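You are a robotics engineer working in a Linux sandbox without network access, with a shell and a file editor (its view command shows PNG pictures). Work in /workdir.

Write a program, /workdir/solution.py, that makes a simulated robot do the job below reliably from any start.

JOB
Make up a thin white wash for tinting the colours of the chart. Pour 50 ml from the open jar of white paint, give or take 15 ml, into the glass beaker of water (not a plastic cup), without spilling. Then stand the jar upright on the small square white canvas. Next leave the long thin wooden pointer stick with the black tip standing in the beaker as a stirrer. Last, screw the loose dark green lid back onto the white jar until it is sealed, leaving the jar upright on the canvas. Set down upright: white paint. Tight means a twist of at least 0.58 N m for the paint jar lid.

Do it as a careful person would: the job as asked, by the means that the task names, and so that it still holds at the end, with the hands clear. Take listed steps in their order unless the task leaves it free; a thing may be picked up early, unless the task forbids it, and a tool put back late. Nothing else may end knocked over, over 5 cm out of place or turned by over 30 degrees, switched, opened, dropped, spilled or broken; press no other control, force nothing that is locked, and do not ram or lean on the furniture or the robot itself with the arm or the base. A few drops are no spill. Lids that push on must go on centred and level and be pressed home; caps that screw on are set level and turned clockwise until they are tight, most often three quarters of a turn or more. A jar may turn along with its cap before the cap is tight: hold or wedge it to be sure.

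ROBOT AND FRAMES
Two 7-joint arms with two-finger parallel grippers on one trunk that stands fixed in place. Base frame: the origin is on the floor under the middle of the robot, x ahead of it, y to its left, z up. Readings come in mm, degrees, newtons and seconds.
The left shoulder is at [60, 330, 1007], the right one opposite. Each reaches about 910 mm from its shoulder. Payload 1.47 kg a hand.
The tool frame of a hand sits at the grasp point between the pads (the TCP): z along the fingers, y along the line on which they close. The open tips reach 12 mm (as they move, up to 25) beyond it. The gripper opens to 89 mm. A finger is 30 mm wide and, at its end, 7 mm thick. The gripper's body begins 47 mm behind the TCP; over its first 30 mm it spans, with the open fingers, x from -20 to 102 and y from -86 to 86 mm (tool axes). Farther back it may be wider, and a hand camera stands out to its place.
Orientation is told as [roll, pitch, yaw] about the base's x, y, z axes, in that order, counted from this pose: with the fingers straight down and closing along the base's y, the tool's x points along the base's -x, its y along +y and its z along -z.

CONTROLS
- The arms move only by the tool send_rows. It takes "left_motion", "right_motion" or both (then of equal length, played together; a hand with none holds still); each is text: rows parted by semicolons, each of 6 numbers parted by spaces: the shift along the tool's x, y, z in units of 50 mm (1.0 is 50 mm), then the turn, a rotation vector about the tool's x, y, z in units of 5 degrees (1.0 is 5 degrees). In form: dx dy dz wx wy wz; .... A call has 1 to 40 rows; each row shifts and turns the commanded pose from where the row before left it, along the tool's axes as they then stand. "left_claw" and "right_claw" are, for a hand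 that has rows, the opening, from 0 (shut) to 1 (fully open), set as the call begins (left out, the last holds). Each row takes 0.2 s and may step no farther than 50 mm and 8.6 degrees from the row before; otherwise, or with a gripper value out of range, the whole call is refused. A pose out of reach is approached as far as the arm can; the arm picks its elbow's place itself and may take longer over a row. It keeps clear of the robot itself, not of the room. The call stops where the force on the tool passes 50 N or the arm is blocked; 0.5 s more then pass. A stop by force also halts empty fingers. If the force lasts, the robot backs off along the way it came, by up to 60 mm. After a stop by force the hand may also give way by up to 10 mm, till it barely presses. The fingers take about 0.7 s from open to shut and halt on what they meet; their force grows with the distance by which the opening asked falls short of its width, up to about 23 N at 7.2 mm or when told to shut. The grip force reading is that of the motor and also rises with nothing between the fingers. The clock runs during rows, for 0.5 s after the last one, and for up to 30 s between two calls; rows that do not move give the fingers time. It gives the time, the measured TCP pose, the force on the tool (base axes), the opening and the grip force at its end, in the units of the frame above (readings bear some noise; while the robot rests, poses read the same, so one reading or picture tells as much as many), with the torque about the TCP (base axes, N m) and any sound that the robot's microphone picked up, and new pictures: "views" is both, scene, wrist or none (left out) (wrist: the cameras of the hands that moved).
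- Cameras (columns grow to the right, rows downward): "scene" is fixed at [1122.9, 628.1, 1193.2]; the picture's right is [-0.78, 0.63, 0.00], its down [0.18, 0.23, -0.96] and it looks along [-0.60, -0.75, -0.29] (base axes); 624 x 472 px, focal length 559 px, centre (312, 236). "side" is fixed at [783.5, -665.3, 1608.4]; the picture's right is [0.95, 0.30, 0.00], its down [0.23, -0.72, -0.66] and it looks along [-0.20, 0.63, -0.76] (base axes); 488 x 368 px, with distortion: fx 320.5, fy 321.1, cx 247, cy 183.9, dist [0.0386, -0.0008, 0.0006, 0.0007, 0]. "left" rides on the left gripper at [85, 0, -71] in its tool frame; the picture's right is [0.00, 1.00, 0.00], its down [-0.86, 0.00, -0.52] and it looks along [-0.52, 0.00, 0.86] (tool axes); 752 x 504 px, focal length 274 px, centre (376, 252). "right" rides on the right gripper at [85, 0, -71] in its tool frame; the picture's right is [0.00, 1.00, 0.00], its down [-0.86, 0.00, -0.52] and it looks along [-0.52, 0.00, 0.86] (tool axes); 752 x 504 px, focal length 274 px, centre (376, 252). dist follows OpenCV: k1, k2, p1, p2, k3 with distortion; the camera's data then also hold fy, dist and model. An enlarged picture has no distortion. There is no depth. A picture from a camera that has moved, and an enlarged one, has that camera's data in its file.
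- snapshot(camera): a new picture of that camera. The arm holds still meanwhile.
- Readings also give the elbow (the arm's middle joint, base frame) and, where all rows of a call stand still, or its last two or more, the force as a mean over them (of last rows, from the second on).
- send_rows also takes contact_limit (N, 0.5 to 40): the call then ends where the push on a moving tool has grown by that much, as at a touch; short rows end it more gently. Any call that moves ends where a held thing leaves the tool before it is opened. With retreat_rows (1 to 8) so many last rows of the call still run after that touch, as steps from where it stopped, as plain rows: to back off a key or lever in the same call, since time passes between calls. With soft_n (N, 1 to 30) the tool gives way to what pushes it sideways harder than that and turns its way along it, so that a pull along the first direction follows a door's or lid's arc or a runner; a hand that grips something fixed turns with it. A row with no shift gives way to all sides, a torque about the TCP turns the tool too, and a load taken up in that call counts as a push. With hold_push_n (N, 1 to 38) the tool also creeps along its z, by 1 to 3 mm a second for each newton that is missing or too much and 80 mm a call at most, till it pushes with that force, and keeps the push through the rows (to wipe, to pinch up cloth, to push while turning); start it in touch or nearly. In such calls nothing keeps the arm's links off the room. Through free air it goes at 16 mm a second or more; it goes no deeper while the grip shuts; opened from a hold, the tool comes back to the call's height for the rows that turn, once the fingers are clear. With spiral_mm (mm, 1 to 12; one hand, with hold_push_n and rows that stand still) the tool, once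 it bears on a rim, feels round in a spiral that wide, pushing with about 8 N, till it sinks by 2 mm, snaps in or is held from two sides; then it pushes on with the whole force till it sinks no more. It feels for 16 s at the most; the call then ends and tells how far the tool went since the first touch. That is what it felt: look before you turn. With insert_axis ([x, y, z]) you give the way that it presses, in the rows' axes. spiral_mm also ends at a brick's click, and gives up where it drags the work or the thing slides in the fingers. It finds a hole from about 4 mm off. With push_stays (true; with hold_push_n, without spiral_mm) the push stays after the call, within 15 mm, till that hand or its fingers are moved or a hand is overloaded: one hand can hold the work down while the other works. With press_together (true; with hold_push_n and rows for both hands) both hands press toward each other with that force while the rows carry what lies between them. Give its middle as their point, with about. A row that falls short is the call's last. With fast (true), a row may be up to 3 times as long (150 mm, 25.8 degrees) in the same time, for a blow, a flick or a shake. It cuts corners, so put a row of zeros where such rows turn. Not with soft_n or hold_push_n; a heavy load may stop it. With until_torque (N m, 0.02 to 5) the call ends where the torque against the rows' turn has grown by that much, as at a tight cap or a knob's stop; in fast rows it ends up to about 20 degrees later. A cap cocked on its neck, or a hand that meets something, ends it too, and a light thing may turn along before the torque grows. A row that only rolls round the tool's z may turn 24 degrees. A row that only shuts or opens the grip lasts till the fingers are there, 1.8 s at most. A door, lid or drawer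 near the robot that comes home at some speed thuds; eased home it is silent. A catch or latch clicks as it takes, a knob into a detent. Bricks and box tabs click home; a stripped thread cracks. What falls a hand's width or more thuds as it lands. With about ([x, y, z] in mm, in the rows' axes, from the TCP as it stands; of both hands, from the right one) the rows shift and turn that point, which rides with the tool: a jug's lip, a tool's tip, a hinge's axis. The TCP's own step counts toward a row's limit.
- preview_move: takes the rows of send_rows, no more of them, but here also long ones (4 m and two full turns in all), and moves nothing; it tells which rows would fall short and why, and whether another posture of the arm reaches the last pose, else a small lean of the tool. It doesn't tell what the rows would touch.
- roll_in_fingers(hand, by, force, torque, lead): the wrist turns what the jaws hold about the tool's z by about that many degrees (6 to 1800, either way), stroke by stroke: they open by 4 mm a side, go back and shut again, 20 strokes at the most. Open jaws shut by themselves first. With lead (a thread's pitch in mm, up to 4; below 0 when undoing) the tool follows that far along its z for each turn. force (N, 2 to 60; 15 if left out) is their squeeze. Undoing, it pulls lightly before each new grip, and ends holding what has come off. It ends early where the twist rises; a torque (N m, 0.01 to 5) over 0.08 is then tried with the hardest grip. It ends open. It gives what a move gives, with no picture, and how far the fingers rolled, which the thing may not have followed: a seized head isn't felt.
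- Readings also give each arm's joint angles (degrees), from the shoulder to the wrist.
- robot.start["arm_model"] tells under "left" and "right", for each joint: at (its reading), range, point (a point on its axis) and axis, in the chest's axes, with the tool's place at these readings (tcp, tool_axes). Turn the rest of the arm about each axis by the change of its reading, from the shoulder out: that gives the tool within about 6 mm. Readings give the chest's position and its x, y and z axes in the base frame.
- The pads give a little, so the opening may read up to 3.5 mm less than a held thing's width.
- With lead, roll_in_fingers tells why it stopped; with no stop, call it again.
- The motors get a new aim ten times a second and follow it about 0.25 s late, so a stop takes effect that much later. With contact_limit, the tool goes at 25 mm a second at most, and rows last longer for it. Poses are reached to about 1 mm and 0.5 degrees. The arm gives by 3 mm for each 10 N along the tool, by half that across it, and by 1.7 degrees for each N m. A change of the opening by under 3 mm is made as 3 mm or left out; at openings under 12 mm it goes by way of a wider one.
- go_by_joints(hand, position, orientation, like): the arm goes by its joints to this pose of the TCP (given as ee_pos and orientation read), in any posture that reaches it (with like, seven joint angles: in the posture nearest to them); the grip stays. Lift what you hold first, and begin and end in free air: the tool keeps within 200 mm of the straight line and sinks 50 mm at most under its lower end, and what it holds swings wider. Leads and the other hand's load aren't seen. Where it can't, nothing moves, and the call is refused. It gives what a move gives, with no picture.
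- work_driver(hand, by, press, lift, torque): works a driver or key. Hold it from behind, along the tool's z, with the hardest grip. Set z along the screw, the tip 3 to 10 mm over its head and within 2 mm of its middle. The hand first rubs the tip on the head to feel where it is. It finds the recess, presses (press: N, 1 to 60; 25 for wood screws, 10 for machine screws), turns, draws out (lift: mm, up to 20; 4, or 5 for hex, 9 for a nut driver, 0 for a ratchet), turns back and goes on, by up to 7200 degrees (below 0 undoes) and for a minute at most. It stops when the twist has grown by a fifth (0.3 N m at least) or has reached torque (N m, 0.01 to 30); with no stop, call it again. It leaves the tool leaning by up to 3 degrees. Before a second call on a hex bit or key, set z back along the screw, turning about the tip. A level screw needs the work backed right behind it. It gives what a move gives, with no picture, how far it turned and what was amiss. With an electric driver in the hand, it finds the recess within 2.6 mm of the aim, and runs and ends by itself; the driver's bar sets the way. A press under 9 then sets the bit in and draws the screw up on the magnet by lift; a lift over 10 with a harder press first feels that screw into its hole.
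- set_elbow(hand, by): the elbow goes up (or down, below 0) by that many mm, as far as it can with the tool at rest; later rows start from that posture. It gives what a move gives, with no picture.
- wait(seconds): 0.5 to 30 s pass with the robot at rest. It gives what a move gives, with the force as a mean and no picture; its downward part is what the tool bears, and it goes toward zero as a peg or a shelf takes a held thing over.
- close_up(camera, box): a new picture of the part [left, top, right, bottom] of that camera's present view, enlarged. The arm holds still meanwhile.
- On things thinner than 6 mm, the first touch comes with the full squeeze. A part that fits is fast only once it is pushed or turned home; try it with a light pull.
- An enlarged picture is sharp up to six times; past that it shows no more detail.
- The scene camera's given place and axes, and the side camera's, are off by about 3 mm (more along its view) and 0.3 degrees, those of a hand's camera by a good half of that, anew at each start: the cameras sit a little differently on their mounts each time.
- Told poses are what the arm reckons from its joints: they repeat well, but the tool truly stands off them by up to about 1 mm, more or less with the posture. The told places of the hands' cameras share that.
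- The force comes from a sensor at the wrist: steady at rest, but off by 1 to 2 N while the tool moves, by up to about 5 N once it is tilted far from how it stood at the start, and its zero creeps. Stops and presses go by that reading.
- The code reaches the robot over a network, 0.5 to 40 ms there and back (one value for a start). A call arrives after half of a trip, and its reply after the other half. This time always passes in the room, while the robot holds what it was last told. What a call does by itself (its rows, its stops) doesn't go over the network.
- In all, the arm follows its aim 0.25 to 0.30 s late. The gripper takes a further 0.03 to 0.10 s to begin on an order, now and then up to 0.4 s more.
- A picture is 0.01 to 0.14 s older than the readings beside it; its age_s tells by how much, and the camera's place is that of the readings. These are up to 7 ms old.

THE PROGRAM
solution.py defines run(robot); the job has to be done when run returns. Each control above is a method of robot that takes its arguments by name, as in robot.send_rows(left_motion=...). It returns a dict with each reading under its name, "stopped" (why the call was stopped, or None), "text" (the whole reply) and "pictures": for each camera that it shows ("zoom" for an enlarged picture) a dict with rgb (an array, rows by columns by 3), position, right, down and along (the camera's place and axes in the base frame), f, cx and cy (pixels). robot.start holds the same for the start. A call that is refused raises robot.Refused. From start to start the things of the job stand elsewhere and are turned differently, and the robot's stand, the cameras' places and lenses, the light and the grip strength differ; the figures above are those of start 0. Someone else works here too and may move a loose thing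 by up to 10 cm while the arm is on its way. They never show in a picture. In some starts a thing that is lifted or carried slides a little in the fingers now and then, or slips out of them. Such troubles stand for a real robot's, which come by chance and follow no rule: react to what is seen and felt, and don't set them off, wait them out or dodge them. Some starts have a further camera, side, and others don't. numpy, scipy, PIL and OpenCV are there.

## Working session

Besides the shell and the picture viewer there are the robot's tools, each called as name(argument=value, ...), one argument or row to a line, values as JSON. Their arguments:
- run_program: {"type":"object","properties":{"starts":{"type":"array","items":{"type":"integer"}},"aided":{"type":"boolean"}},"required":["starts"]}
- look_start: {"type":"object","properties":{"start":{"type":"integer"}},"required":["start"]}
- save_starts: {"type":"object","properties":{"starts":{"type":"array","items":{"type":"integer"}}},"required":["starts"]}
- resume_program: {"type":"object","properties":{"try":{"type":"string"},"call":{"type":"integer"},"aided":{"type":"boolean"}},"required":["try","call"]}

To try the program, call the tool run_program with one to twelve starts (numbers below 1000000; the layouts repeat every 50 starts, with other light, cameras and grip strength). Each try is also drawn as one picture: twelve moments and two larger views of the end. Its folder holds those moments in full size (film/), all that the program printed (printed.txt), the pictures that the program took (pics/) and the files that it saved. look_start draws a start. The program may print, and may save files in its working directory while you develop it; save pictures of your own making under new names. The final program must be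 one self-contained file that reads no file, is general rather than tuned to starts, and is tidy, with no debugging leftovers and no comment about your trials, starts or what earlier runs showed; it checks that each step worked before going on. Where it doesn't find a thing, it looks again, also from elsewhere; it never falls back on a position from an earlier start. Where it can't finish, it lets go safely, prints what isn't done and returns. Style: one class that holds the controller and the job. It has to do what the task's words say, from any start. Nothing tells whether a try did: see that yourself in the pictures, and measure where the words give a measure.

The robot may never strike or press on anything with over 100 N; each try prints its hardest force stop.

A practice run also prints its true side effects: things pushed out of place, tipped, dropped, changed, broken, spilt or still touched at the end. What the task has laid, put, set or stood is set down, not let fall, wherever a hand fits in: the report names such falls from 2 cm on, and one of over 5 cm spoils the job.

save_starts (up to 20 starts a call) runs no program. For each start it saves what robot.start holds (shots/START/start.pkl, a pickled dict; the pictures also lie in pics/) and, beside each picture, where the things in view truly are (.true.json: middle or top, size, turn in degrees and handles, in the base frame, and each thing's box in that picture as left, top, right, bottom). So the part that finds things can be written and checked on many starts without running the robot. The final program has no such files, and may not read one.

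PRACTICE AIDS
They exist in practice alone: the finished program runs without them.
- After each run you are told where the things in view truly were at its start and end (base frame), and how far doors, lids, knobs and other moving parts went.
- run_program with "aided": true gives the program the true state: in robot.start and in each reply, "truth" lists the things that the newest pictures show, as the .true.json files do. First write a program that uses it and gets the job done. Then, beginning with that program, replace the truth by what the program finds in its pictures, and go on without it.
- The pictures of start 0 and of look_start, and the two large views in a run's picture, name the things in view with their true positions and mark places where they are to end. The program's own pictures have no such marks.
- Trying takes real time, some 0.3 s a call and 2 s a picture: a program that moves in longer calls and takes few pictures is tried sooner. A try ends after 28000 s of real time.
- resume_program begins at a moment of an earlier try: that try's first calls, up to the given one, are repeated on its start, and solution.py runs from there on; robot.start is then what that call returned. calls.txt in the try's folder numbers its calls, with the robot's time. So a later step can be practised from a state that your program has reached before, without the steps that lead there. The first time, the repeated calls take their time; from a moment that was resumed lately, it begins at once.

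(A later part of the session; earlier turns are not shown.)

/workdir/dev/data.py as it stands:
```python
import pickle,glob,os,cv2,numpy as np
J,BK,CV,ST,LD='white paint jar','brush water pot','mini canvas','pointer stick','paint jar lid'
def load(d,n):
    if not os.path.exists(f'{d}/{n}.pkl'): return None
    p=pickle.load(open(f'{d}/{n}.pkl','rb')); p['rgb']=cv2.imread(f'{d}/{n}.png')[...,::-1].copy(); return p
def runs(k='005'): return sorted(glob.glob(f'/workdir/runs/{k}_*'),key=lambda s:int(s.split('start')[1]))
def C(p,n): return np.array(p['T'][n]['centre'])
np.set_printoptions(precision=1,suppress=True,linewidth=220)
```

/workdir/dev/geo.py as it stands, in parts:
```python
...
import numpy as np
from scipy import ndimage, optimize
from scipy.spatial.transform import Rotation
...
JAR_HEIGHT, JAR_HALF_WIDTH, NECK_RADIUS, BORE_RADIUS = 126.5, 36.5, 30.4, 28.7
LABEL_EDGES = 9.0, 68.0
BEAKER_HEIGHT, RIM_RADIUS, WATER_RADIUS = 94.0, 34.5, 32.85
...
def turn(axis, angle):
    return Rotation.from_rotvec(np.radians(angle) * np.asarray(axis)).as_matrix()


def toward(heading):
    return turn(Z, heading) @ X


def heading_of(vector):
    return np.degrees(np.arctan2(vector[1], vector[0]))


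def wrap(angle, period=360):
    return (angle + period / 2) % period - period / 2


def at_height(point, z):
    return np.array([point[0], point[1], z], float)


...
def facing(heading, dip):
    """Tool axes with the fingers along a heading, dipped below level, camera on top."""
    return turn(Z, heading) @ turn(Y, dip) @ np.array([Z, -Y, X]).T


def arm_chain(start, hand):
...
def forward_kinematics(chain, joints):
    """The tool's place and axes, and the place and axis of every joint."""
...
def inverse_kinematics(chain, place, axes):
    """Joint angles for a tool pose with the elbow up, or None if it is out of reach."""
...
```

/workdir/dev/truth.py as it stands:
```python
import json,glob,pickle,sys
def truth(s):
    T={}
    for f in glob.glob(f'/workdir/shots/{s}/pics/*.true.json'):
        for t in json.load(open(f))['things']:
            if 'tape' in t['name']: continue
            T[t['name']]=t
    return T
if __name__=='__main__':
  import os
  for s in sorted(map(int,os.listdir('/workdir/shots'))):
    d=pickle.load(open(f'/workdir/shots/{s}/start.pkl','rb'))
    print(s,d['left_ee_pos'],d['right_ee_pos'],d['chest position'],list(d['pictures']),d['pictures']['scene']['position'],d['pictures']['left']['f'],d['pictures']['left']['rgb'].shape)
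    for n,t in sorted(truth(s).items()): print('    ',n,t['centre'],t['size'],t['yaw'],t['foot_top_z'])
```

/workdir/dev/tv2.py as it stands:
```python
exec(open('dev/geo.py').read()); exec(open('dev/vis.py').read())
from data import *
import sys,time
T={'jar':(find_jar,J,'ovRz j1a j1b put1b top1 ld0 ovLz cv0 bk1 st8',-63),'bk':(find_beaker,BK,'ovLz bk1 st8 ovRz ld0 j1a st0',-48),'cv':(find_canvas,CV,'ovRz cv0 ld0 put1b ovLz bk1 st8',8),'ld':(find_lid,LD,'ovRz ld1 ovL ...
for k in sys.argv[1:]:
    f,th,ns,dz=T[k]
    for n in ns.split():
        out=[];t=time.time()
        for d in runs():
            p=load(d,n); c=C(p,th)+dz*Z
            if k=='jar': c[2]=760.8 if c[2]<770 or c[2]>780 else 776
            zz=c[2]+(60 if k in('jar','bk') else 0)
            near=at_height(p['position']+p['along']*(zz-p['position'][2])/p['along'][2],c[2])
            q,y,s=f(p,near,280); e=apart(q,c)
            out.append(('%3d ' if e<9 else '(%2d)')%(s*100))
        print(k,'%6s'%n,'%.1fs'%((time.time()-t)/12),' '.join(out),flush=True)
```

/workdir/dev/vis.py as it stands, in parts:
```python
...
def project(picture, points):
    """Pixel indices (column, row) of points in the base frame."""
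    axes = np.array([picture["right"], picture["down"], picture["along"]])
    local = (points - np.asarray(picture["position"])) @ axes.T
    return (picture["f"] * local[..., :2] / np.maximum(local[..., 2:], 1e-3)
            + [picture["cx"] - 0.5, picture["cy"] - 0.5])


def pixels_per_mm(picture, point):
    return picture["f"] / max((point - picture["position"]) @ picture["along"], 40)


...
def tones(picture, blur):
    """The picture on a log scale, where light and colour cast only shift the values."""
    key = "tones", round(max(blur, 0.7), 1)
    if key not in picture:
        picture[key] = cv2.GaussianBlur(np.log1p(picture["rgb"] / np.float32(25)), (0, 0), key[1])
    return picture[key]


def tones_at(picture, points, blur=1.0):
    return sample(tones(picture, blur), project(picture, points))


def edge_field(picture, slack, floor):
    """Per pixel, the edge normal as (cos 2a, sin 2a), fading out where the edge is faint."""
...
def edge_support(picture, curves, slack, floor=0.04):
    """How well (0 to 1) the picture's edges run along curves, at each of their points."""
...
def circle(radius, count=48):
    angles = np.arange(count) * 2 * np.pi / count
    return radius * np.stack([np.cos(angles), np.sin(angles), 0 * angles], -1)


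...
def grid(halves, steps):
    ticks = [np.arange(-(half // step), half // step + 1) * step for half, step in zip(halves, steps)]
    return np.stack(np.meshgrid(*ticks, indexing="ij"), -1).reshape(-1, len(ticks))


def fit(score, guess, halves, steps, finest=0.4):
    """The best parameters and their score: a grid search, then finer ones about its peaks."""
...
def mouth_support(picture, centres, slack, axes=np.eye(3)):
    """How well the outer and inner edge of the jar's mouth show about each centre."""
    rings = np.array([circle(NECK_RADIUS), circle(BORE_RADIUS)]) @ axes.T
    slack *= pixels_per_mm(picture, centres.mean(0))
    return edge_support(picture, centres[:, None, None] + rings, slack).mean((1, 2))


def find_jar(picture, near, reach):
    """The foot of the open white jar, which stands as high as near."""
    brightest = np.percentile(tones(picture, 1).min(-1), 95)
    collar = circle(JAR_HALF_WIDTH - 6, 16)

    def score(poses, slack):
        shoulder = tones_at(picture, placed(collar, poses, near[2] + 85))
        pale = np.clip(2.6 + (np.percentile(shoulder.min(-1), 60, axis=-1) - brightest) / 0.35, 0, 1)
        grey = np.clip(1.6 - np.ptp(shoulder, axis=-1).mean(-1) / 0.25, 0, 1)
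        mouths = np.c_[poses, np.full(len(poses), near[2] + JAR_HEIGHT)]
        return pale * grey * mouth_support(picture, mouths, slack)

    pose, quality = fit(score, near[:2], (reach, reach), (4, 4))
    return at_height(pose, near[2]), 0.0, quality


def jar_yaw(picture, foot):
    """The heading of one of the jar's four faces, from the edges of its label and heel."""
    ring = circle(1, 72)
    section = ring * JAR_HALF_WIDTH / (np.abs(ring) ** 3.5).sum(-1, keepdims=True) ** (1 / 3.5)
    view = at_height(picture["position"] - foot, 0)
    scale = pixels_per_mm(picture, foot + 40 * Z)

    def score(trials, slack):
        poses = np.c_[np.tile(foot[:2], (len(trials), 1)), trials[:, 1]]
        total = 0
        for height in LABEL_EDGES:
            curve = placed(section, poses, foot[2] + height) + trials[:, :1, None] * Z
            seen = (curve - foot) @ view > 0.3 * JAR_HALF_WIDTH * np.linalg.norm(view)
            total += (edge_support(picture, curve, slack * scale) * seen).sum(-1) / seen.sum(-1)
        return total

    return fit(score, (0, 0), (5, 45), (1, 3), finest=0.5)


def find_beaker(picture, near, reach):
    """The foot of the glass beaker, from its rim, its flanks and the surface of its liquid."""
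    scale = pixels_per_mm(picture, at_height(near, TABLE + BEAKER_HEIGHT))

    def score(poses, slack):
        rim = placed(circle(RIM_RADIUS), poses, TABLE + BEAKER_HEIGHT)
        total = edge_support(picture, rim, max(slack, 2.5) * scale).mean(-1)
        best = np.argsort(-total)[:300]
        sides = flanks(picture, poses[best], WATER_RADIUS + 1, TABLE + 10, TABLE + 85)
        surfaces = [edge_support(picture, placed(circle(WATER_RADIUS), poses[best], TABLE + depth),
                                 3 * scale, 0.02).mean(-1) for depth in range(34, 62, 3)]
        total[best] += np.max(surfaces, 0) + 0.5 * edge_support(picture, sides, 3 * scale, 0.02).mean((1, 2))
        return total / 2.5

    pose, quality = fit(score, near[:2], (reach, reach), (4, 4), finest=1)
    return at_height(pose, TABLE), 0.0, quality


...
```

```bash
cd /workdir; python3 - <<'E'
s=open('/workdir/dev/vis.py').read()
i=s.index('def find_jar'); j=s.index('def find_beaker')
s=s[:i]+'''def find_jar(picture, near, reach):
    """The foot of the open jar, which stands as high as near: a white lip round a shaded mouth."""
    white = np.percentile(tones(picture, 1).min(-1), 95)

    def score(mouths, slack):
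        lip = tones_at(picture, mouths[:, None] + circle((NECK_RADIUS + BORE_RADIUS) / 2, 16))
        inside = tones_at(picture, mouths[:, None] + circle(18, 8))
        pale = np.clip(2.4 + (lip.min(-1).mean(-1) - white) / 0.35, 0, 1)
        hollow = np.clip(0.5 + (lip.mean((1, 2)) - inside.mean((1, 2))) / 0.3, 0, 1)
        grey = np.clip(1.8 - np.ptp(inside, axis=-1).mean(-1) / 0.25, 0, 1)
        return pale * hollow * grey * mouth_support(picture, mouths, slack)

    mouth, _ = fit(score, near + JAR_HEIGHT * Z, (reach, reach, 0), (4, 4, 3))
    mouth, quality = fit(score, mouth, (3, 3, 3), (1, 1, 1))
    return at_height(mouth, near[2]), 0.0, quality


def jar_yaw(picture, foot):
    """The heading of one of the jar's four faces, from its outline."""
    ring = circle(1, 72)
    section = ring / (np.abs(ring) ** 3.5).sum(-1, keepdims=True) ** (1 / 3.5)
    body = np.vstack([half * section + height * Z for height, half in JAR_PROFILE])
    scale = pixels_per_mm(picture, foot + 60 * Z)
    shifts = grid((2, 2, 4), (1, 1, 2))
    scores = []
    for yaw in range(0, 90, 3):
        points = foot + body @ turn(Z, yaw).T
        hull = cv2.convexHull(project(picture, points).astype(np.float32), returnPoints=False).ravel()
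        corners = points[np.r_[hull, hull[0]]]
        length = np.r_[0, np.cumsum(np.linalg.norm(np.diff(project(picture, corners), axis=0), axis=1))]
        outline = interpolate.interp1d(length, corners, axis=0)(np.linspace(0, length[-1], 150))
        scores.append(edge_support(picture, outline + shifts[:, None], 1.5 * scale, FL).mean(-1).max())
    return 3.0 * np.argmax(ndimage.gaussian_filter1d(scores, 1, mode="wrap")), np.array(scores)


'''+s[j:]
open('/workdir/dev/vis.py','w').write(s)
s=open('/workdir/dev/geo.py').read()
s=s.replace("LABEL_EDGES = 9.0, 68.0","JAR_PROFILE = (1.5, 33.5), (7, 36.5), (84, 36.5), (95, 34.0)  # height, half width").replace("import ndimage, optimize","import interpolate, ndimage")
open('/workdir/dev/geo.py','w').write(s)
E
cat > dev/t.py <<'E'
exec(open('dev/geo.py').read()); exec(open('dev/vis.py').read())
from data import *
FL=0.06
for k,n in (('005','ovRz'),('005','j1a'),('005','j1b'),('005','put1b'),('005','top0'),('006','j2a'),('006','j2b'),('006','put1b')):
    out=[]
    for d in runs(k):
        p=load(d,n); c=C(p,J); c[2]=760.8 if c[2]<830 else 776
        q=find_jar(p,c,20)[0]; y,s=jar_yaw(p,q); out.append('%.0f(%d/%d;%.0f,%.0f)'%(wrap(y-p['T'][J]['yaw'],90),s.max()*100,s.min()*100,*(q-c)[:2]))
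    print(n,' '.join(out))
E
(python3 dev/tv2.py jar > /tmp/a.txt 2>&1 &  python3 dev/t.py > /tmp/b.txt 2>&1; wait); cat /tmp/a.txt /tmp/b.txt
```

```text
jar   ovRz 0.7s  77   70   76   79   79   75   75   77   81   74   78   77 
jar    j1a 0.7s  83   84   78   83   82   80   83   83   82   80   81   78 
jar    j1b 0.7s  79   80   78   82   81   82   78   79   78   81   78   79 
jar  put1b 0.8s  78   80   80   81   81   81   65   77   76   79   80   77 
jar   top1 0.8s  80   81   78   78   79   78   75   77   75   79   78   78 
jar    ld0 0.7s (20)  68  ( 8) ( 8) (18) (13) ( 7) ( 7) ( 7) ( 7) ( 7) ( 6)
jar   ovLz 0.7s (14) (24) (18) (21) (15) (20) (25) (19) (19) (24) (17) (22)
jar    cv0 0.7s ( 4) ( 4) ( 3) (10) ( 4) ( 4) ( 3) (10) ( 3) ( 3) ( 3) ( 3)
jar    bk1 0.7s (13)  22   21  (17) (11)  25   19  (14) (11) (10)  14  (15)
jar    st8 0.7s ( 6) (14) (13) (25) (13) (15) (15) (14) (13) (23) (11) (14)
ovRz 0(28/13;1,-0) 3(32/12;2,-1) 3(34/15;2,-4) 0(33/14;0,-3) 0(28/15;-1,0) 0(35/14;-1,-2) 0(31/14;-0,-2) 0(33/14;0,-4) 0(33/15;0,-0) 0(29/12;-2,-1) -3(30/16;1,-3) 0(30/15;-0,-1)
j1a -6(42/18;-1,0) -6(43/20;-0,1) -6(42/20;1,-3) -3(43/19;2,-1) -6(42/19;3,-0) -6(42/19;0,-2) -6(41/19;-1,-0) -6(41/18;-1,1) -3(43/17;1,-0) -6(41/18;2,-0) -6(41/19;-2,-1) -6(43/18;1,-0)
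j1b -9(40/18;-2,-0) -9(41/18;0,1) -6(41/18;1,-2) -9(42/17;2,-1) -9(42/16;2,-0) -9(43/18;0,-2) -9(39/19;-0,-0) -9(39/19;-1,0) -6(41/17;2,-0) -9(42/19;2,-0) -9(39/18;-2,-2) -9(41/18;1,-0)
put1b -12(38/21;1,-1) -12(40/20;1,0) 9(38/19;-1,-5) 10(37/17;1,-1) -8(40/17;2,-1) 10(41/21;-0,-0) 11(40/23;0,-2) 10(38/22;-0,1) 10(41/23;0,-1) -10(41/21;0,-1) 10(41/21;0,-4) -8(41/20;-1,0)
top0 -9(38/19;1,-1) -9(38/17;2,0) 9(40/20;2,1) 7(40/15;-2,-0) 7(41/18;1,0) -8(41/20;-2,2) 8(40/23;2,-2) 4(43/19;2,-4) 10(42/20;-1,1) -10(37/22;1,-4) 1(42/21;-0,-2) 10(42/18;0,2)
j2a 0(31/10;2,-0) -6(42/20;1,-2) -6(42/19;2,-4) 1(32/10;0,-1) -6(41/18;0,-1)
j2b 0(32/11;2,-0) -6(41/18;0,-2) -6(42/18;1,-2) -2(33/7;1,-0) -9(42/18;0,-1)
put1b 1(37/14;1,-0) -12(37/18;-0,-1) 11(40/23;0,-2) 0(37/11;0,-0) -8(40/20;0,-0)
```

```bash
cd /workdir; cat > dev/t.py <<'E'
exec(open('dev/geo.py').read()); exec(open('dev/vis.py').read())
from data import *
from scipy import optimize
S=[]
for k,n in (('005','ovRz'),('005','j1a'),('005','j1b'),('005','put1b'),('006','j2a'),('006','j2b'),('006','put1b')):
    for d in runs(k)[::2 if k=='005' else 1]:
        p=load(d,n); c=C(p,J); c[2]=760.8 if c[2]<830 else 776
        q=find_jar(p,c,8)[0]
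        for kk in [k_ for k_ in p if isinstance(k_,tuple)]: del p[kk]
        edge_field(p,1.5*pixels_per_mm(p,q+60*Z),0.06)
        for kk in [k_ for k_ in p if isinstance(k_,tuple) and k_[0]=='tones']: del p[kk]
        S.append((p,q,p['T'][J]['yaw']))
ring=circle(1,72); shifts=grid((2,2,2),(1,1,2))
def f(v):
    n,h,h0,z1,z2,h3=v; section=ring/(np.abs(ring)**n).sum(-1,keepdims=True)**(1/n)
    body=np.vstack([a*section+b*Z for b,a in((1.5,h0),(z1,h),(z2,h),(95,h3))]); t=0
    for p,q,yaw in S:
        points=q+body@turn(Z,yaw).T
        hull=cv2.convexHull(project(p,points).astype(np.float32),returnPoints=False).ravel(); corners=points[np.r_[hull,hull[0]]]
        length=np.r_[0,np.cumsum(np.linalg.norm(np.diff(project(p,corners),axis=0),axis=1))]
        o=interpolate.interp1d(length,corners,axis=0)(np.linspace(0,length[-1],150))
        t+=edge_support(p,o+shifts[:,None],1.5*pixels_per_mm(p,q+60*Z),0.06).mean(-1).max()
    return -t/len(S)
x0=np.array([3.3,37.2,33.5,7,84,34.]); r=optimize.minimize(f,x0,method='Nelder-Mead',options=dict(maxfev=250,initial_simplex=np.vstack([x0,x0+np.diag([.3,.6,1.5,3,4,1.2])]))); print(r.x.round(2).tolist(),r.fun,f(x0))
E
python3 dev/t.py
```

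```text
[3.08, 37.16, 33.25, 8.31, 84.5, 36.14] -0.3882010877132416 -0.35467374
```

```bash
cd /workdir; sed -i 's/JAR_PROFILE = .*/JAR_PROFILE = (1.5, 33.2), (8.3, 37.2), (84.5, 37.2), (95, 36.1)  # height, half width/' dev/geo.py; sed -i 's|\*\* 3.5).sum(-1, keepdims=True) \*\* (1 / 3.5)|** 3.1).sum(-1, keepdims=True) ** (1 / 3.1)|; s/1.5 \* scale, FL)/1.5 * scale, 0.06)/; s/shifts = grid((2, 2, 4), (1, 1, 2))/shifts = grid((2, 2, 2), (1, 1, 2))/' dev/vis.py
cat > dev/t.py <<'E'
exec(open('dev/geo.py').read()); exec(open('dev/vis.py').read())
from data import *
for k,n in (('005','ovRz'),('005','j1a'),('005','j1b'),('005','put1b'),('005','top0'),('006','j2a'),('006','j2b'),('006','put1b')):
    out=[]
    for d in runs(k):
        p=load(d,n); c=C(p,J); c[2]=760.8 if c[2]<830 else 776
        q=find_jar(p,c,20)[0]; y,s=jar_yaw(p,q); out.append('%.0f(%d/%d)'%(wrap(y-p['T'][J]['yaw'],90),s.max()*100,s.min()*100))
    print(n,' '.join(out))
E
cat >> dev/vis.py <<'E'

def in_tool_frame(picture, place, axes):
    """The picture with its camera told in a tool's frame."""
    return {**picture, "position": axes.T @ (picture["position"] - place),
            **{key: axes.T @ picture[key] for key in ("right", "down", "along")}}


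def fit_held_mouth(picture, mouth, axes):
    """The held jar's mouth and axes in the tool frame, from where they were last."""
    def score(trials, slack):
        scores = np.zeros(len(trials))
        for lean in np.unique(trials[:, 3]):
            chosen = trials[:, 3] == lean
            scores[chosen] = mouth_support(picture, mouth + trials[chosen, :3] @ axes.T, slack, turn(Y, lean) @ axes)
        return scores

    best, quality = fit(score, (0, 0, -8, 0), (12, 4, 20, 0), (2, 2, 2, 4), finest=0.25)
    return mouth + axes @ best[:3], turn(Y, best[3]) @ axes, quality, best
E
cat > dev/t2.py <<'E'
exec(open('dev/geo.py').read()); exec(open('dev/vis.py').read())
from data import *
import time
A=facing(0,24).T; m0=A@np.array([8,0,68.5])
for n in 'j1d carry tilted upright put1a'.split():
    out=[];t=time.time()
    for d in runs():
        p=load(d,n); P,R=p['pose']; m,ax,s,b=fit_held_mouth(in_tool_frame(p,P,R),m0,A); tc=A.T@(R.T@(C(p,J)-P))-[8,0,5.3]
        out.append('%.0f,%.0f,%.0f(%.0f),%.0f/%d'%(*b[:3],tc[2],b[3],s*100))
    print(n,'%.1f'%((time.time()-t)/12),'  '.join(out))
E
(python3 dev/t2.py > /tmp/a.txt 2>&1 &  python3 dev/t.py > /tmp/b.txt 2>&1; wait); cat /tmp/a.txt /tmp/b.txt
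```

```text
j1d 0.2 -2,2,-0(0),0/68  0,1,2(1),0/68  0,-2,-4(1),0/72  2,0,0(0),0/71  3,0,-2(0),0/71  0,-2,1(1),0/70  -1,-0,3(0),-0/69  -1,0,2(1),0/65  1,-0,-1(1),0/68  1,-1,0(1),0/70  -3,-0,2(1),0/69  0,-1,-0(1),0/72
carry 0.2 -2,2,-1(1),0/64  0,1,2(1),0/62  0,-2,-4(-0),0/66  0,-0,-5(-5),0/70  3,1,-2(1),0/70  0,-2,0(2),0/59  -1,-0,1(-1),0/60  -1,1,2(1),0/63  1,-0,-1(1),0/68  1,-0,0(1),0/69  -3,-1,2(1),0/60  1,-0,-0(0),-0/64
tilted 0.2 -2,2,-1(-1),0/56  0,1,2(1),0/57  0,-2,-4(-1),0/61  0,1,-6(-6),1/58  3,1,-2(0),0/59  -0,-2,2(2),-0/58  -1,-0,0(-2),0/55  -1,1,2(1),0/52  1,0,-1(1),0/53  -0,0,-8(-8),0/57  -3,-0,2(1),0/55  0,0,-0(1),0/60
upright 0.2 -2,2,-1(0),0/66  0,1,2(0),-0/60  0,-2,-4(0),0/69  -0,1,-6(-6),1/71  3,0,-2(0),0/67  0,-2,1(1),0/67  -0,-0,0(-2),0/67  -1,1,2(1),0/66  -0,1,-2(1),0/67  -1,-0,-11(-10),2/73  -3,-2,1(0),0/61  1,-1,-0(1),0/64
put1a 0.2 2,0,0(1),0/72  1,1,2(2),0/78  2,-4,0(1),0/73  -4,0,-10(-9),2/77  3,0,-2(1),0/77  0,-1,1(2),0/78  1,-1,-2(-3),-0/59  -1,0,2(1),0/71  0,-1,2(1),0/72  0,-1,-1(1),0/76  2,-2,-2(0),0/77  -1,-1,-2(-0),0/75
ovRz 0(26/15) 0(29/13) 0(32/16) 0(33/16) 0(30/16) 0(33/15) 0(31/15) 0(29/15) 0(32/15) -3(29/13) 0(30/16) 0(28/16)
j1a 0(45/19) -3(45/21) 0(45/16) 0(45/20) 0(45/18) 0(44/21) -3(42/21) 0(43/20) 0(46/18) 0(45/20) 0(43/21) 0(44/20)
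j1b -3(41/18) -3(41/18) -3(40/19) -3(39/18) -3(41/17) -3(41/18) -3(39/18) -3(39/18) -3(41/18) -3(41/18) -6(40/18) -3(41/18)
put1b 3(41/20) -9(40/18) -9(41/18) 1(41/17) 1(43/18) 4(43/21) 5(42/22) 7(41/20) 4(43/21) -1(43/21) 1(43/22) -2(44/20)
top0 -3(42/19) -3(41/19) 0(45/21) 1(41/17) 4(43/23) 1(46/22) -1(43/24) 1(46/17) -2(45/22) -1(39/23) -2(46/20) 1(45/21)
j2a 0(30/11) -3(43/22) 0(43/20) 1(30/9) 0(44/19)
j2b 3(30/12) -6(41/18) -3(40/19) 1(30/8) -3(41/18)
put1b 1(34/13) -6(40/17) 5(44/22) 0(34/10) 1(46/21)
```

```bash
cd /workdir; cat > dev/t.py <<'E'
import sys; sys.path.insert(0,'dev')
exec(open('dev/geo.py').read())
import pickle
from truth import truth
np.set_printoptions(precision=0,suppress=True,linewidth=200)
HP=np.array([[0,50,15],[0,-50,15],[0,86,-50],[0,-86,-50],[102,0,-50],[0,0,-47]])
def clear(ch,a,b,obs):
    qa=inverse_kinematics(ch,*a); qb=inverse_kinematics(ch,*b)
    if qa is None or qb is None: return 'IK'
    P=np.array([(lambda p,R,*_:p+HP@R.T)(*forward_kinematics(ch,qa+(qb-qa)*u)) for u in np.linspace(0,1,30)])
    m=min(np.hypot(np.maximum(np.hypot(P[...,0]-o[0],P[...,1]-o[1])-o[3],0),np.maximum(P[...,2]-o[2],0)).min() for o in obs)
    return '%d/%d'%(m,P[...,2].min()-min(P[0,:,2].min(),P[-1,:,2].min()))
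res={}
for s in (0,2,3,7,8,11,13,16):
    st=pickle.load(open(f'shots/{s}/start.pkl','rb')); L=arm_chain(st,'left'); R=arm_chain(st,'right'); T=truth(s); SL,SR=L['points'][0],R['points'][0]
    c,j,b=(np.array(T[k]['centre']) for k in('mini canvas','white paint jar','brush water pot')); lid=j+[-130,-100,0]; stk=j+[-100,139,0]
    base=[(*b[:2],855,38),(j[0]+160,j[1]-415,915,70),(j[0]+330,j[1]-60,960,45)]; jt=[(*j[:2],887,42)]; jc=[(*c[:2],905,42)]; sk=[(b[0]+70,b[1],930,10),(b[0]+110,b[1],1000,10)]
    lk=lambda y,x=470:(np.array([x,y,1080.]),facing(0,45)); F=facing(0,24); hd=heading_of(c-SL); hl=hd+9
    pre=(at_height(j,818)-8*X-100*F[:,2]+70*Z,F); G=facing(hl,24); post=(at_height(c,834)-8*toward(hl)-100*G[:,2]+70*Z,G)
    d=at_height(b-SR,0); D=np.linalg.norm(d); d/=D; w=(at_height(SR+d*min(800,D-230),980),facing(heading_of(d),25))
    for n,ch,a,e,obs in (('L pre',L,lk(250),pre,base+jt),('R pre',R,lk(-220),pre,base+jt),('L post',L,post,lk(250),base+jc),('R post',R,post,lk(-220),base+jc),('L stick',L,lk(250),(at_height(stk,900),facing(188,90)),base+jc),('R watch',R,lk(-480,430),w,base),('R canvas',R,lk(-220),(at_height(c,890),facing(hd,90)),base),('R lid',R,lk(-220),(at_height(lid,950),facing(hd+130,90)),base+jc),('L hold',L,lk(250),(at_height(c,888)-110*toward(hl),facing(hl,-2)),base+jc+sk),('R end',R,(at_height(c,950),facing(hd-60,90)),lk(-220),base+jc)):
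        res.setdefault(n,[]).append(clear(ch,a,e,obs))
for n in res: print(n,res[n])
E
python3 dev/t.py
```

```text
L pre ['67/0', '66/0', '65/0', '67/0', '64/0', '66/0', '67/0', '67/0']
R pre ['67/0', '66/0', '60/0', '67/0', '63/0', '66/0', '64/0', '67/0']
L post ['66/0', '66/0', '66/0', '66/0', '66/0', '66/0', '66/0', '66/0']
R post ['63/0', '63/0', '51/0', '63/0', '56/0', '60/0', '64/0', '64/0']
L stick ['184/0', '190/0', '225/0', '208/0', '206/0', '202/0', '174/0', '281/0']
R watch ['219/0', '197/0', '191/0', '210/0', '176/0', '191/0', '219/0', '233/0']
R canvas ['39/0', '78/0', '124/0', '84/0', '61/0', '132/0', '24/0', '48/0']
R lid ['156/0', '114/0', '64/0', '102/0', '106/0', '62/0', '194/0', '138/0']
L hold ['54/0', '53/0', '50/0', '53/0', '51/0', '50/0', '53/0', '54/0']
R end ['31/0', '31/0', '31/0', '31/0', '31/0', '31/0', '31/0', '31/0']
```

```bash
cd /workdir && ls dev runs && cat dev/geo.py
```

```text
dev:
data.py
e1.py
e2.py
e3.py
e4.py
e5.py
g1.py
geo.py
k1.py
k2.py
k3.py
lib.py
lv1.py
lv2.py
lv3.py
m1.py
mk.sh
mont.py
t.py
t2.py
truth.py
tv.py
tv2.py
vis.py
vis0.py
wbase.py
wtail.py

runs:
002_start3
003_start1
004_start13
004_start2
005_start0
005_start10
005_start13
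005_start14
005_start16
005_start17
005_start3
005_start4
005_start5
005_start7
005_start8
005_start9
006_start0
006_start13
006_start14
006_start3
006_start9
"""Makes a thin white wash: pours the paint, stands the jar on the canvas,
puts the stirrer in the beaker and screws the lid on.

Lengths are in mm, angles in degrees, places in the robot's base frame.
"""
import cv2
import numpy as np
from scipy import interpolate, ndimage
from scipy.spatial.transform import Rotation

X, Y, Z = np.eye(3)
FINGERS_DOWN = np.diag([-1.0, 1.0, -1.0])

TABLE = 760.5
JAR_HEIGHT, JAR_HALF_WIDTH, NECK_RADIUS, BORE_RADIUS = 126.5, 36.5, 30.4, 28.7
JAR_PROFILE = (1.5, 33.2), (8.3, 37.2), (84.5, 37.2), (95, 36.1)  # height, half width
BEAKER_HEIGHT, RIM_RADIUS, WATER_RADIUS = 94.0, 34.5, 32.85
ML_PER_MM = np.pi * WATER_RADIUS ** 2 / 1000
CANVAS_HEIGHT, CANVAS_SIDE = 15.5, 100.0
LID_HEIGHT, LID_RADIUS = 21.0, 33.3
STICK_LENGTH, STICK_RADIUS, TIP_LENGTH = 268.0, 3.5, 30.0


# ---------------------------------------------------------------- geometry

def turn(axis, angle):
    return Rotation.from_rotvec(np.radians(angle) * np.asarray(axis)).as_matrix()


def toward(heading):
    return turn(Z, heading) @ X


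def heading_of(vector):
    return np.degrees(np.arctan2(vector[1], vector[0]))


def wrap(angle, period=360):
    return (angle + period / 2) % period - period / 2


def at_height(point, z):
    return np.array([point[0], point[1], z], float)


def apart(a, b):
    return float(np.hypot(a[0] - b[0], a[1] - b[1]))


def angle_between(axes_a, axes_b):
    return np.degrees(Rotation.from_matrix(axes_a.T @ axes_b).magnitude())


def facing(heading, dip):
    """Tool axes with the fingers along a heading, dipped below level, camera on top."""
    return turn(Z, heading) @ turn(Y, dip) @ np.array([Z, -Y, X]).T


def arm_chain(start, hand):
    model = start["arm_model"][hand]
    chest, origin = np.array(start["chest axes"]).T, np.array(start["chest position"])
    return {"zero": np.array(model["at"]), "limits": np.array(model["range"]),
            "points": np.array(model["point"]) @ chest.T + origin,
            "axes": np.array(model["axis"]) @ chest.T,
            "tcp": chest @ model["tcp"] + origin,
            "tool": chest @ np.array(model["tool_axes"]).T}


def forward_kinematics(chain, joints):
    """The tool's place and axes, and the place and axis of every joint."""
    turns = Rotation.from_rotvec(chain["axes"] * np.radians(joints - chain["zero"])[:, None])
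    rotation, shift, points, axes = np.eye(3), np.zeros(3), [], []
    for point, axis, step in zip(chain["points"], chain["axes"], turns.as_matrix()):
        points.append(rotation @ point + shift)
        axes.append(rotation @ axis)
        shift = shift + rotation @ (point - step @ point)
        rotation = rotation @ step
    return (rotation @ chain["tcp"] + shift, rotation @ chain["tool"],
            np.array(points), np.array(axes))


def inverse_kinematics(chain, place, axes):
    """Joint angles for a tool pose with the elbow up, or None if it is out of reach."""
    arm_heading = heading_of(place - chain["points"][0])
    side = np.sign(chain["axes"][0][2])
    swing = side * wrap(arm_heading - heading_of(np.cross(Z, axes[:, 1])))
    if axes[2, 2] < -0.65:
        joints = np.array([side * arm_heading, 30, 0, 100, 0, 40, swing])
    elif axes[2, 2] > -0.1:  # level fingers: the wrist is turned over to keep the forearm high
        over = 160 * np.sign(swing)
        joints = np.array([side * arm_heading, 50, 0, 80, -over, 30, over])
    else:
        joints = np.array([side * arm_heading, 40, 0, 110, swing, -45, 0])
    low, high = chain["limits"][:, 0] + 2, chain["limits"][:, 1] - 2
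    low[3] = 26
    for step in range(90):
        tcp, tool, points, hinges = forward_kinematics(chain, joints)
        error = np.r_[(place - tcp) / 200, Rotation.from_matrix(axes @ tool.T).as_rotvec()]
        if step > 10 and np.linalg.norm(error) < 0.004:
            return joints
        jacobian = np.vstack([np.cross(hinges, tcp - points).T / 200, hinges.T])
        jacobian[:, 2] *= step > 45
        change = jacobian.T @ np.linalg.solve(jacobian @ jacobian.T + 0.002 * np.eye(6), error)
        change *= min(1, 0.25 / (np.abs(change).max() + 1e-9))
        joints = np.clip(joints + np.degrees(change), low, high)
    return None
```

```bash
cd /workdir && cat dev/vis.py
```

```text
# ------------------------------------------------------------------ vision

def project(picture, points):
    """Pixel indices (column, row) of points in the base frame."""
    axes = np.array([picture["right"], picture["down"], picture["along"]])
    local = (points - np.asarray(picture["position"])) @ axes.T
    return (picture["f"] * local[..., :2] / np.maximum(local[..., 2:], 1e-3)
            + [picture["cx"] - 0.5, picture["cy"] - 0.5])


def pixels_per_mm(picture, point):
    return picture["f"] / max((point - picture["position"]) @ picture["along"], 40)


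def sample(image, pixels):
    """The image's values at pixel indices, zero outside it."""
    flat = np.clip(pixels, -9, 9999).astype(np.float32).reshape(-1, pixels.shape[-2], 2)
    values = cv2.remap(image, flat[..., 0], flat[..., 1], cv2.INTER_LINEAR)
    return values.reshape(pixels.shape[:-1] + image.shape[2:])


def tones(picture, blur):
    """The picture on a log scale, where light and colour cast only shift the values."""
    key = "tones", round(max(blur, 0.7), 1)
    if key not in picture:
        picture[key] = cv2.GaussianBlur(np.log1p(picture["rgb"] / np.float32(25)), (0, 0), key[1])
    return picture[key]


def tones_at(picture, points, blur=1.0):
    return sample(tones(picture, blur), project(picture, points))


def edge_field(picture, slack, floor):
    """Per pixel, the edge normal as (cos 2a, sin 2a), fading out where the edge is faint."""
    key = "edges", round(slack, 1), floor
    if key not in picture:
        blur = np.clip(0.3 * slack, 0.9, 2.0)
        gy, gx = np.gradient(tones(picture, blur), axis=(0, 1))
        xx, yy, xy = (gx * gx).mean(-1), (gy * gy).mean(-1), (gx * gy).mean(-1)
        field = np.dstack([xx - yy, 2 * xy]) / (xx + yy + np.float32(floor / blur) ** 2)[..., None]
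        picture[key] = cv2.GaussianBlur(field, (0, 0), max(0.4 * slack, 0.5))
    return picture[key]


def edge_support(picture, curves, slack, floor=0.04):
    """How well (0 to 1) the picture's edges run along curves, at each of their points."""
    pixels = project(picture, curves)
    du, dv = np.moveaxis(np.gradient(pixels.astype(np.float32), axis=-2), -1, 0)
    cos, sin = np.moveaxis(sample(edge_field(picture, slack, floor), pixels), -1, 0)
    strength = np.hypot(cos, sin) + 1e-6
    agreement = (cos * (dv * dv - du * du) - 2 * sin * du * dv) / (du * du + dv * dv + 1e-6)
    return strength * np.maximum(agreement / strength, 0) ** 6


def circle(radius, count=48):
    angles = np.arange(count) * 2 * np.pi / count
    return radius * np.stack([np.cos(angles), np.sin(angles), 0 * angles], -1)


def placed(shape, poses, z):
    """A shape's points at every pose (x, y) or (x, y, yaw)."""
    yaw = np.radians(poses[:, 2:3]) if poses.shape[1] > 2 else np.zeros((len(poses), 1))
    flat = (shape[:, 0] + 1j * shape[:, 1]) * np.exp(1j * yaw) + poses[:, :1] + 1j * poses[:, 1:2]
    return np.stack([flat.real, flat.imag, np.broadcast_to(shape[:, 2] + z, flat.shape)], -1)


def flanks(picture, poses, radius, low, high):
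    """The two upright lines that bound a cylinder in the picture, at every pose."""
    view = picture["position"][0] - poses[:, 0] + 1j * (picture["position"][1] - poses[:, 1])
    spread = np.arccos(radius / np.maximum(np.abs(view), radius))
    offsets = radius * np.exp(1j * (np.angle(view)[:, None] + np.outer(spread, [-1, 1])))
    feet = np.stack([poses[:, :1] + offsets.real, poses[:, 1:2] + offsets.imag, 0 * offsets.real], -1)
    return feet[:, :, None] + np.outer(np.linspace(low, high, 10), Z)


def grid(halves, steps):
    ticks = [np.arange(-(half // step), half // step + 1) * step for half, step in zip(halves, steps)]
    return np.stack(np.meshgrid(*ticks, indexing="ij"), -1).reshape(-1, len(ticks))


def fit(score, guess, halves, steps, finest=0.4):
    """The best parameters and their score: a grid search, then finer ones about its peaks."""
    steps = np.array(steps, float)
    candidates = np.asarray(guess, float) + grid(halves, steps)
    while True:
        batches = np.array_split(candidates, len(candidates) // 4000 + 1)
        scores = np.concatenate([score(batch, max(steps[0], 0.8)) for batch in batches])
        if steps[0] <= finest:
            return candidates[np.argmax(scores)], float(scores.max())
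        peaks = candidates[np.argsort(-scores)[:40 if steps[0] > 2 else 6]]
        steps /= 2
        candidates = np.unique((peaks[:, None] + grid(steps, steps)).reshape(-1, len(steps)), axis=0)


def mouth_support(picture, centres, slack, axes=np.eye(3)):
    """How well the outer and inner edge of the jar's mouth show about each centre."""
    rings = np.array([circle(NECK_RADIUS), circle(BORE_RADIUS)]) @ axes.T
    slack *= pixels_per_mm(picture, centres.mean(0))
    return edge_support(picture, centres[:, None, None] + rings, slack).mean((1, 2))


def find_jar(picture, near, reach):
    """The foot of the open jar, which stands as high as near: a white lip round a shaded mouth."""
    white = np.percentile(tones(picture, 1).min(-1), 95)

    def score(mouths, slack):
        lip = tones_at(picture, mouths[:, None] + circle((NECK_RADIUS + BORE_RADIUS) / 2, 16))
        inside = tones_at(picture, mouths[:, None] + circle(18, 8))
        pale = np.clip(2.4 + (lip.min(-1).mean(-1) - white) / 0.35, 0, 1)
        hollow = np.clip(0.5 + (lip.mean((1, 2)) - inside.mean((1, 2))) / 0.3, 0, 1)
        grey = np.clip(1.8 - np.ptp(inside, axis=-1).mean(-1) / 0.25, 0, 1)
        return pale * hollow * grey * mouth_support(picture, mouths, slack)

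    mouth, _ = fit(score, near + JAR_HEIGHT * Z, (reach, reach, 0), (4, 4, 3))
    mouth, quality = fit(score, mouth, (3, 3, 3), (1, 1, 1))
    return at_height(mouth, near[2]), 0.0, quality


def jar_yaw(picture, foot):
    """The heading of one of the jar's four faces, from its outline."""
    ring = circle(1, 72)
    section = ring / (np.abs(ring) ** 3.1).sum(-1, keepdims=True) ** (1 / 3.1)
    body = np.vstack([half * section + height * Z for height, half in JAR_PROFILE])
    scale = pixels_per_mm(picture, foot + 60 * Z)
    shifts = grid((2, 2, 2), (1, 1, 2))
    scores = []
    for yaw in range(0, 90, 3):
        points = foot + body @ turn(Z, yaw).T
        hull = cv2.convexHull(project(picture, points).astype(np.float32), returnPoints=False).ravel()
        corners = points[np.r_[hull, hull[0]]]
        length = np.r_[0, np.cumsum(np.linalg.norm(np.diff(project(picture, corners), axis=0), axis=1))]
        outline = interpolate.interp1d(length, corners, axis=0)(np.linspace(0, length[-1], 150))
        scores.append(edge_support(picture, outline + shifts[:, None], 1.5 * scale, 0.06).mean(-1).max())
    return 3.0 * np.argmax(ndimage.gaussian_filter1d(scores, 1, mode="wrap")), np.array(scores)


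def find_beaker(picture, near, reach):
    """The foot of the glass beaker, from its rim, its flanks and the surface of its liquid."""
    scale = pixels_per_mm(picture, at_height(near, TABLE + BEAKER_HEIGHT))

    def score(poses, slack):
        rim = placed(circle(RIM_RADIUS), poses, TABLE + BEAKER_HEIGHT)
        total = edge_support(picture, rim, max(slack, 2.5) * scale).mean(-1)
        best = np.argsort(-total)[:300]
        sides = flanks(picture, poses[best], WATER_RADIUS + 1, TABLE + 10, TABLE + 85)
        surfaces = [edge_support(picture, placed(circle(WATER_RADIUS), poses[best], TABLE + depth),
                                 3 * scale, 0.02).mean(-1) for depth in range(34, 62, 3)]
        total[best] += np.max(surfaces, 0) + 0.5 * edge_support(picture, sides, 3 * scale, 0.02).mean((1, 2))
        return total / 2.5

    pose, quality = fit(score, near[:2], (reach, reach), (4, 4), finest=1)
    return at_height(pose, TABLE), 0.0, quality


def find_canvas(picture, near, reach):
    """The middle of the canvas's top: an even, bright square on the dark table."""
    top, half = TABLE + CANVAS_HEIGHT, CANVAS_SIDE / 2
    scale = pixels_per_mm(picture, at_height(near, top))
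    side = np.linspace([half, 5 - half, 0], [half, half - 5, 0], 10)
    square = np.vstack([side @ turn(Z, angle).T for angle in (0, 90, 180, 270)])

    def contrast(poses, _):
        inside = tones_at(picture, placed(np.vstack([circle(42, 24), circle(20, 8)]), poses, top))
        around = tones_at(picture, placed(circle(75, 24), poses, top))
        return np.percentile(inside.min(-1), 5, axis=-1) - np.where(around > 0, around, 2).mean((1, 2))

    def outline(poses, slack):
        edges = placed(square, poses, top).reshape(len(poses), 4, -1, 3)
        return edge_support(picture, edges, max(slack, 2.5) * scale, 0.1).mean((1, 2))

    rough, brightness = fit(contrast, near[:2], (reach, reach), (6, 6), finest=3)
    pose, score = fit(outline, (*rough, 0), (12, 12, 45), (3, 3, 4), finest=1)
    return at_height(pose, top), pose[2], score * min(1, brightness / 0.4)


def find_lid(picture, near, reach):
    """The middle of the dark green lid's top, which lies as high as near."""
    scale = pixels_per_mm(picture, near)

    def score(poses, slack):
        red, green, blue = np.moveaxis(tones_at(picture, placed(circle(24, 12), poses, near[2]), 2), -1, 0)
        colour = np.clip((green - (red + blue) / 2) / 0.08, 0, 1).mean(-1)
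        ring = placed(circle(LID_RADIUS), poses, near[2])
        return colour * edge_support(picture, ring, max(slack, 1.5) * scale, 0.025).mean(-1)

    pose, quality = fit(score, near[:2], (reach, reach), (4, 4))
    return at_height(pose, near[2]), 0.0, quality


def wood_support(picture, lines):
    """How well (0 to 1) a thin strip of bare wood runs along straight lines, at each point."""
    across = np.cross(lines[:, -1:] - lines[:, :1], lines - picture["position"])
    across *= (2.6 * STICK_RADIUS) / np.linalg.norm(across, axis=-1, keepdims=True)
    blur = 1.3 * pixels_per_mm(picture, lines.mean((0, 1)))
    warmth = [tones_at(picture, lines + side * across, round(blur)) @ [1, -0.3, -0.7] for side in (0, -1, 1)]
    return np.tanh(np.maximum(warmth[0] - np.maximum(warmth[1], warmth[2]), 0) / 0.15)


def find_stick(picture, near, reach):
    """The middle of the lying pointer stick and the heading of its black tip."""
    z, half = TABLE + STICK_RADIUS + 0.5, STICK_LENGTH / 2
    shaft = np.outer(np.linspace(5 - half, half - TIP_LENGTH - 5, 16), X)
    tip = np.outer(np.linspace(half - TIP_LENGTH + 2, half - 2, 8), X)

    def score(poses, _):
        total = wood_support(picture, placed(shaft, poses, z)).mean(-1)
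        shade = [tones_at(picture, placed(tip + side * Y, poses, z)).mean(-1) for side in (0, -9, 9)]
        wood = tones_at(picture, placed(shaft, poses, z)).mean((1, 2))[:, None]
        black = np.clip((wood - shade[0]) / 0.7, 0, 1) + np.clip((np.minimum(*shade[1:]) - shade[0]) / 0.5, 0, 1)
        return total * (0.6 + 0.2 * black.mean(-1))

    def piece(poses, _):
        return wood_support(picture, placed(np.outer(np.linspace(-90, 90, 12), X), poses, z)).mean(-1)

    trials = []
    for heading in np.arange(0, 180, 2.5):
        offsets = grid((reach, reach), (40, 3)) @ turn(Z, heading)[:2, :2].T
        trials.append(np.c_[near[:2] + offsets, np.full(len(offsets), heading)])
    scores = np.concatenate([piece(poses, 0) for poses in trials])
    found = []
    for x, y, heading in np.vstack(trials)[np.argsort(-scores)[:25]]:
        for flip in (0, 180):
            found += [[*([x, y] + shift * toward(heading)[:2]), heading + flip] for shift in range(-60, 61, 4)]
    found = np.array(found)
    pose, quality = fit(score, found[np.argmax(score(found, 0))], (4, 4, 2), (1, 1, 0.5), finest=0.5)
    return at_height(pose, z), wrap(pose[2]), quality


def in_tool_frame(picture, place, axes):
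    """The picture with its camera told in a tool's frame."""
    return {**picture, "position": axes.T @ (picture["position"] - place),
            **{key: axes.T @ picture[key] for key in ("right", "down", "along")}}


def fit_held_mouth(picture, mouth, axes):
    """The held jar's mouth and axes in the tool frame, from where they were last."""
    def score(trials, slack):
        scores = np.zeros(len(trials))
        for lean in np.unique(trials[:, 3]):
            chosen = trials[:, 3] == lean
            scores[chosen] = mouth_support(picture, mouth + trials[chosen, :3] @ axes.T, slack, turn(Y, lean) @ axes)
        return scores

    best, quality = fit(score, (0, 0, -8, 0), (12, 4, 20, 0), (2, 2, 2, 4), finest=0.25)
    return mouth + axes @ best[:3], turn(Y, best[3]) @ axes, quality, best
```

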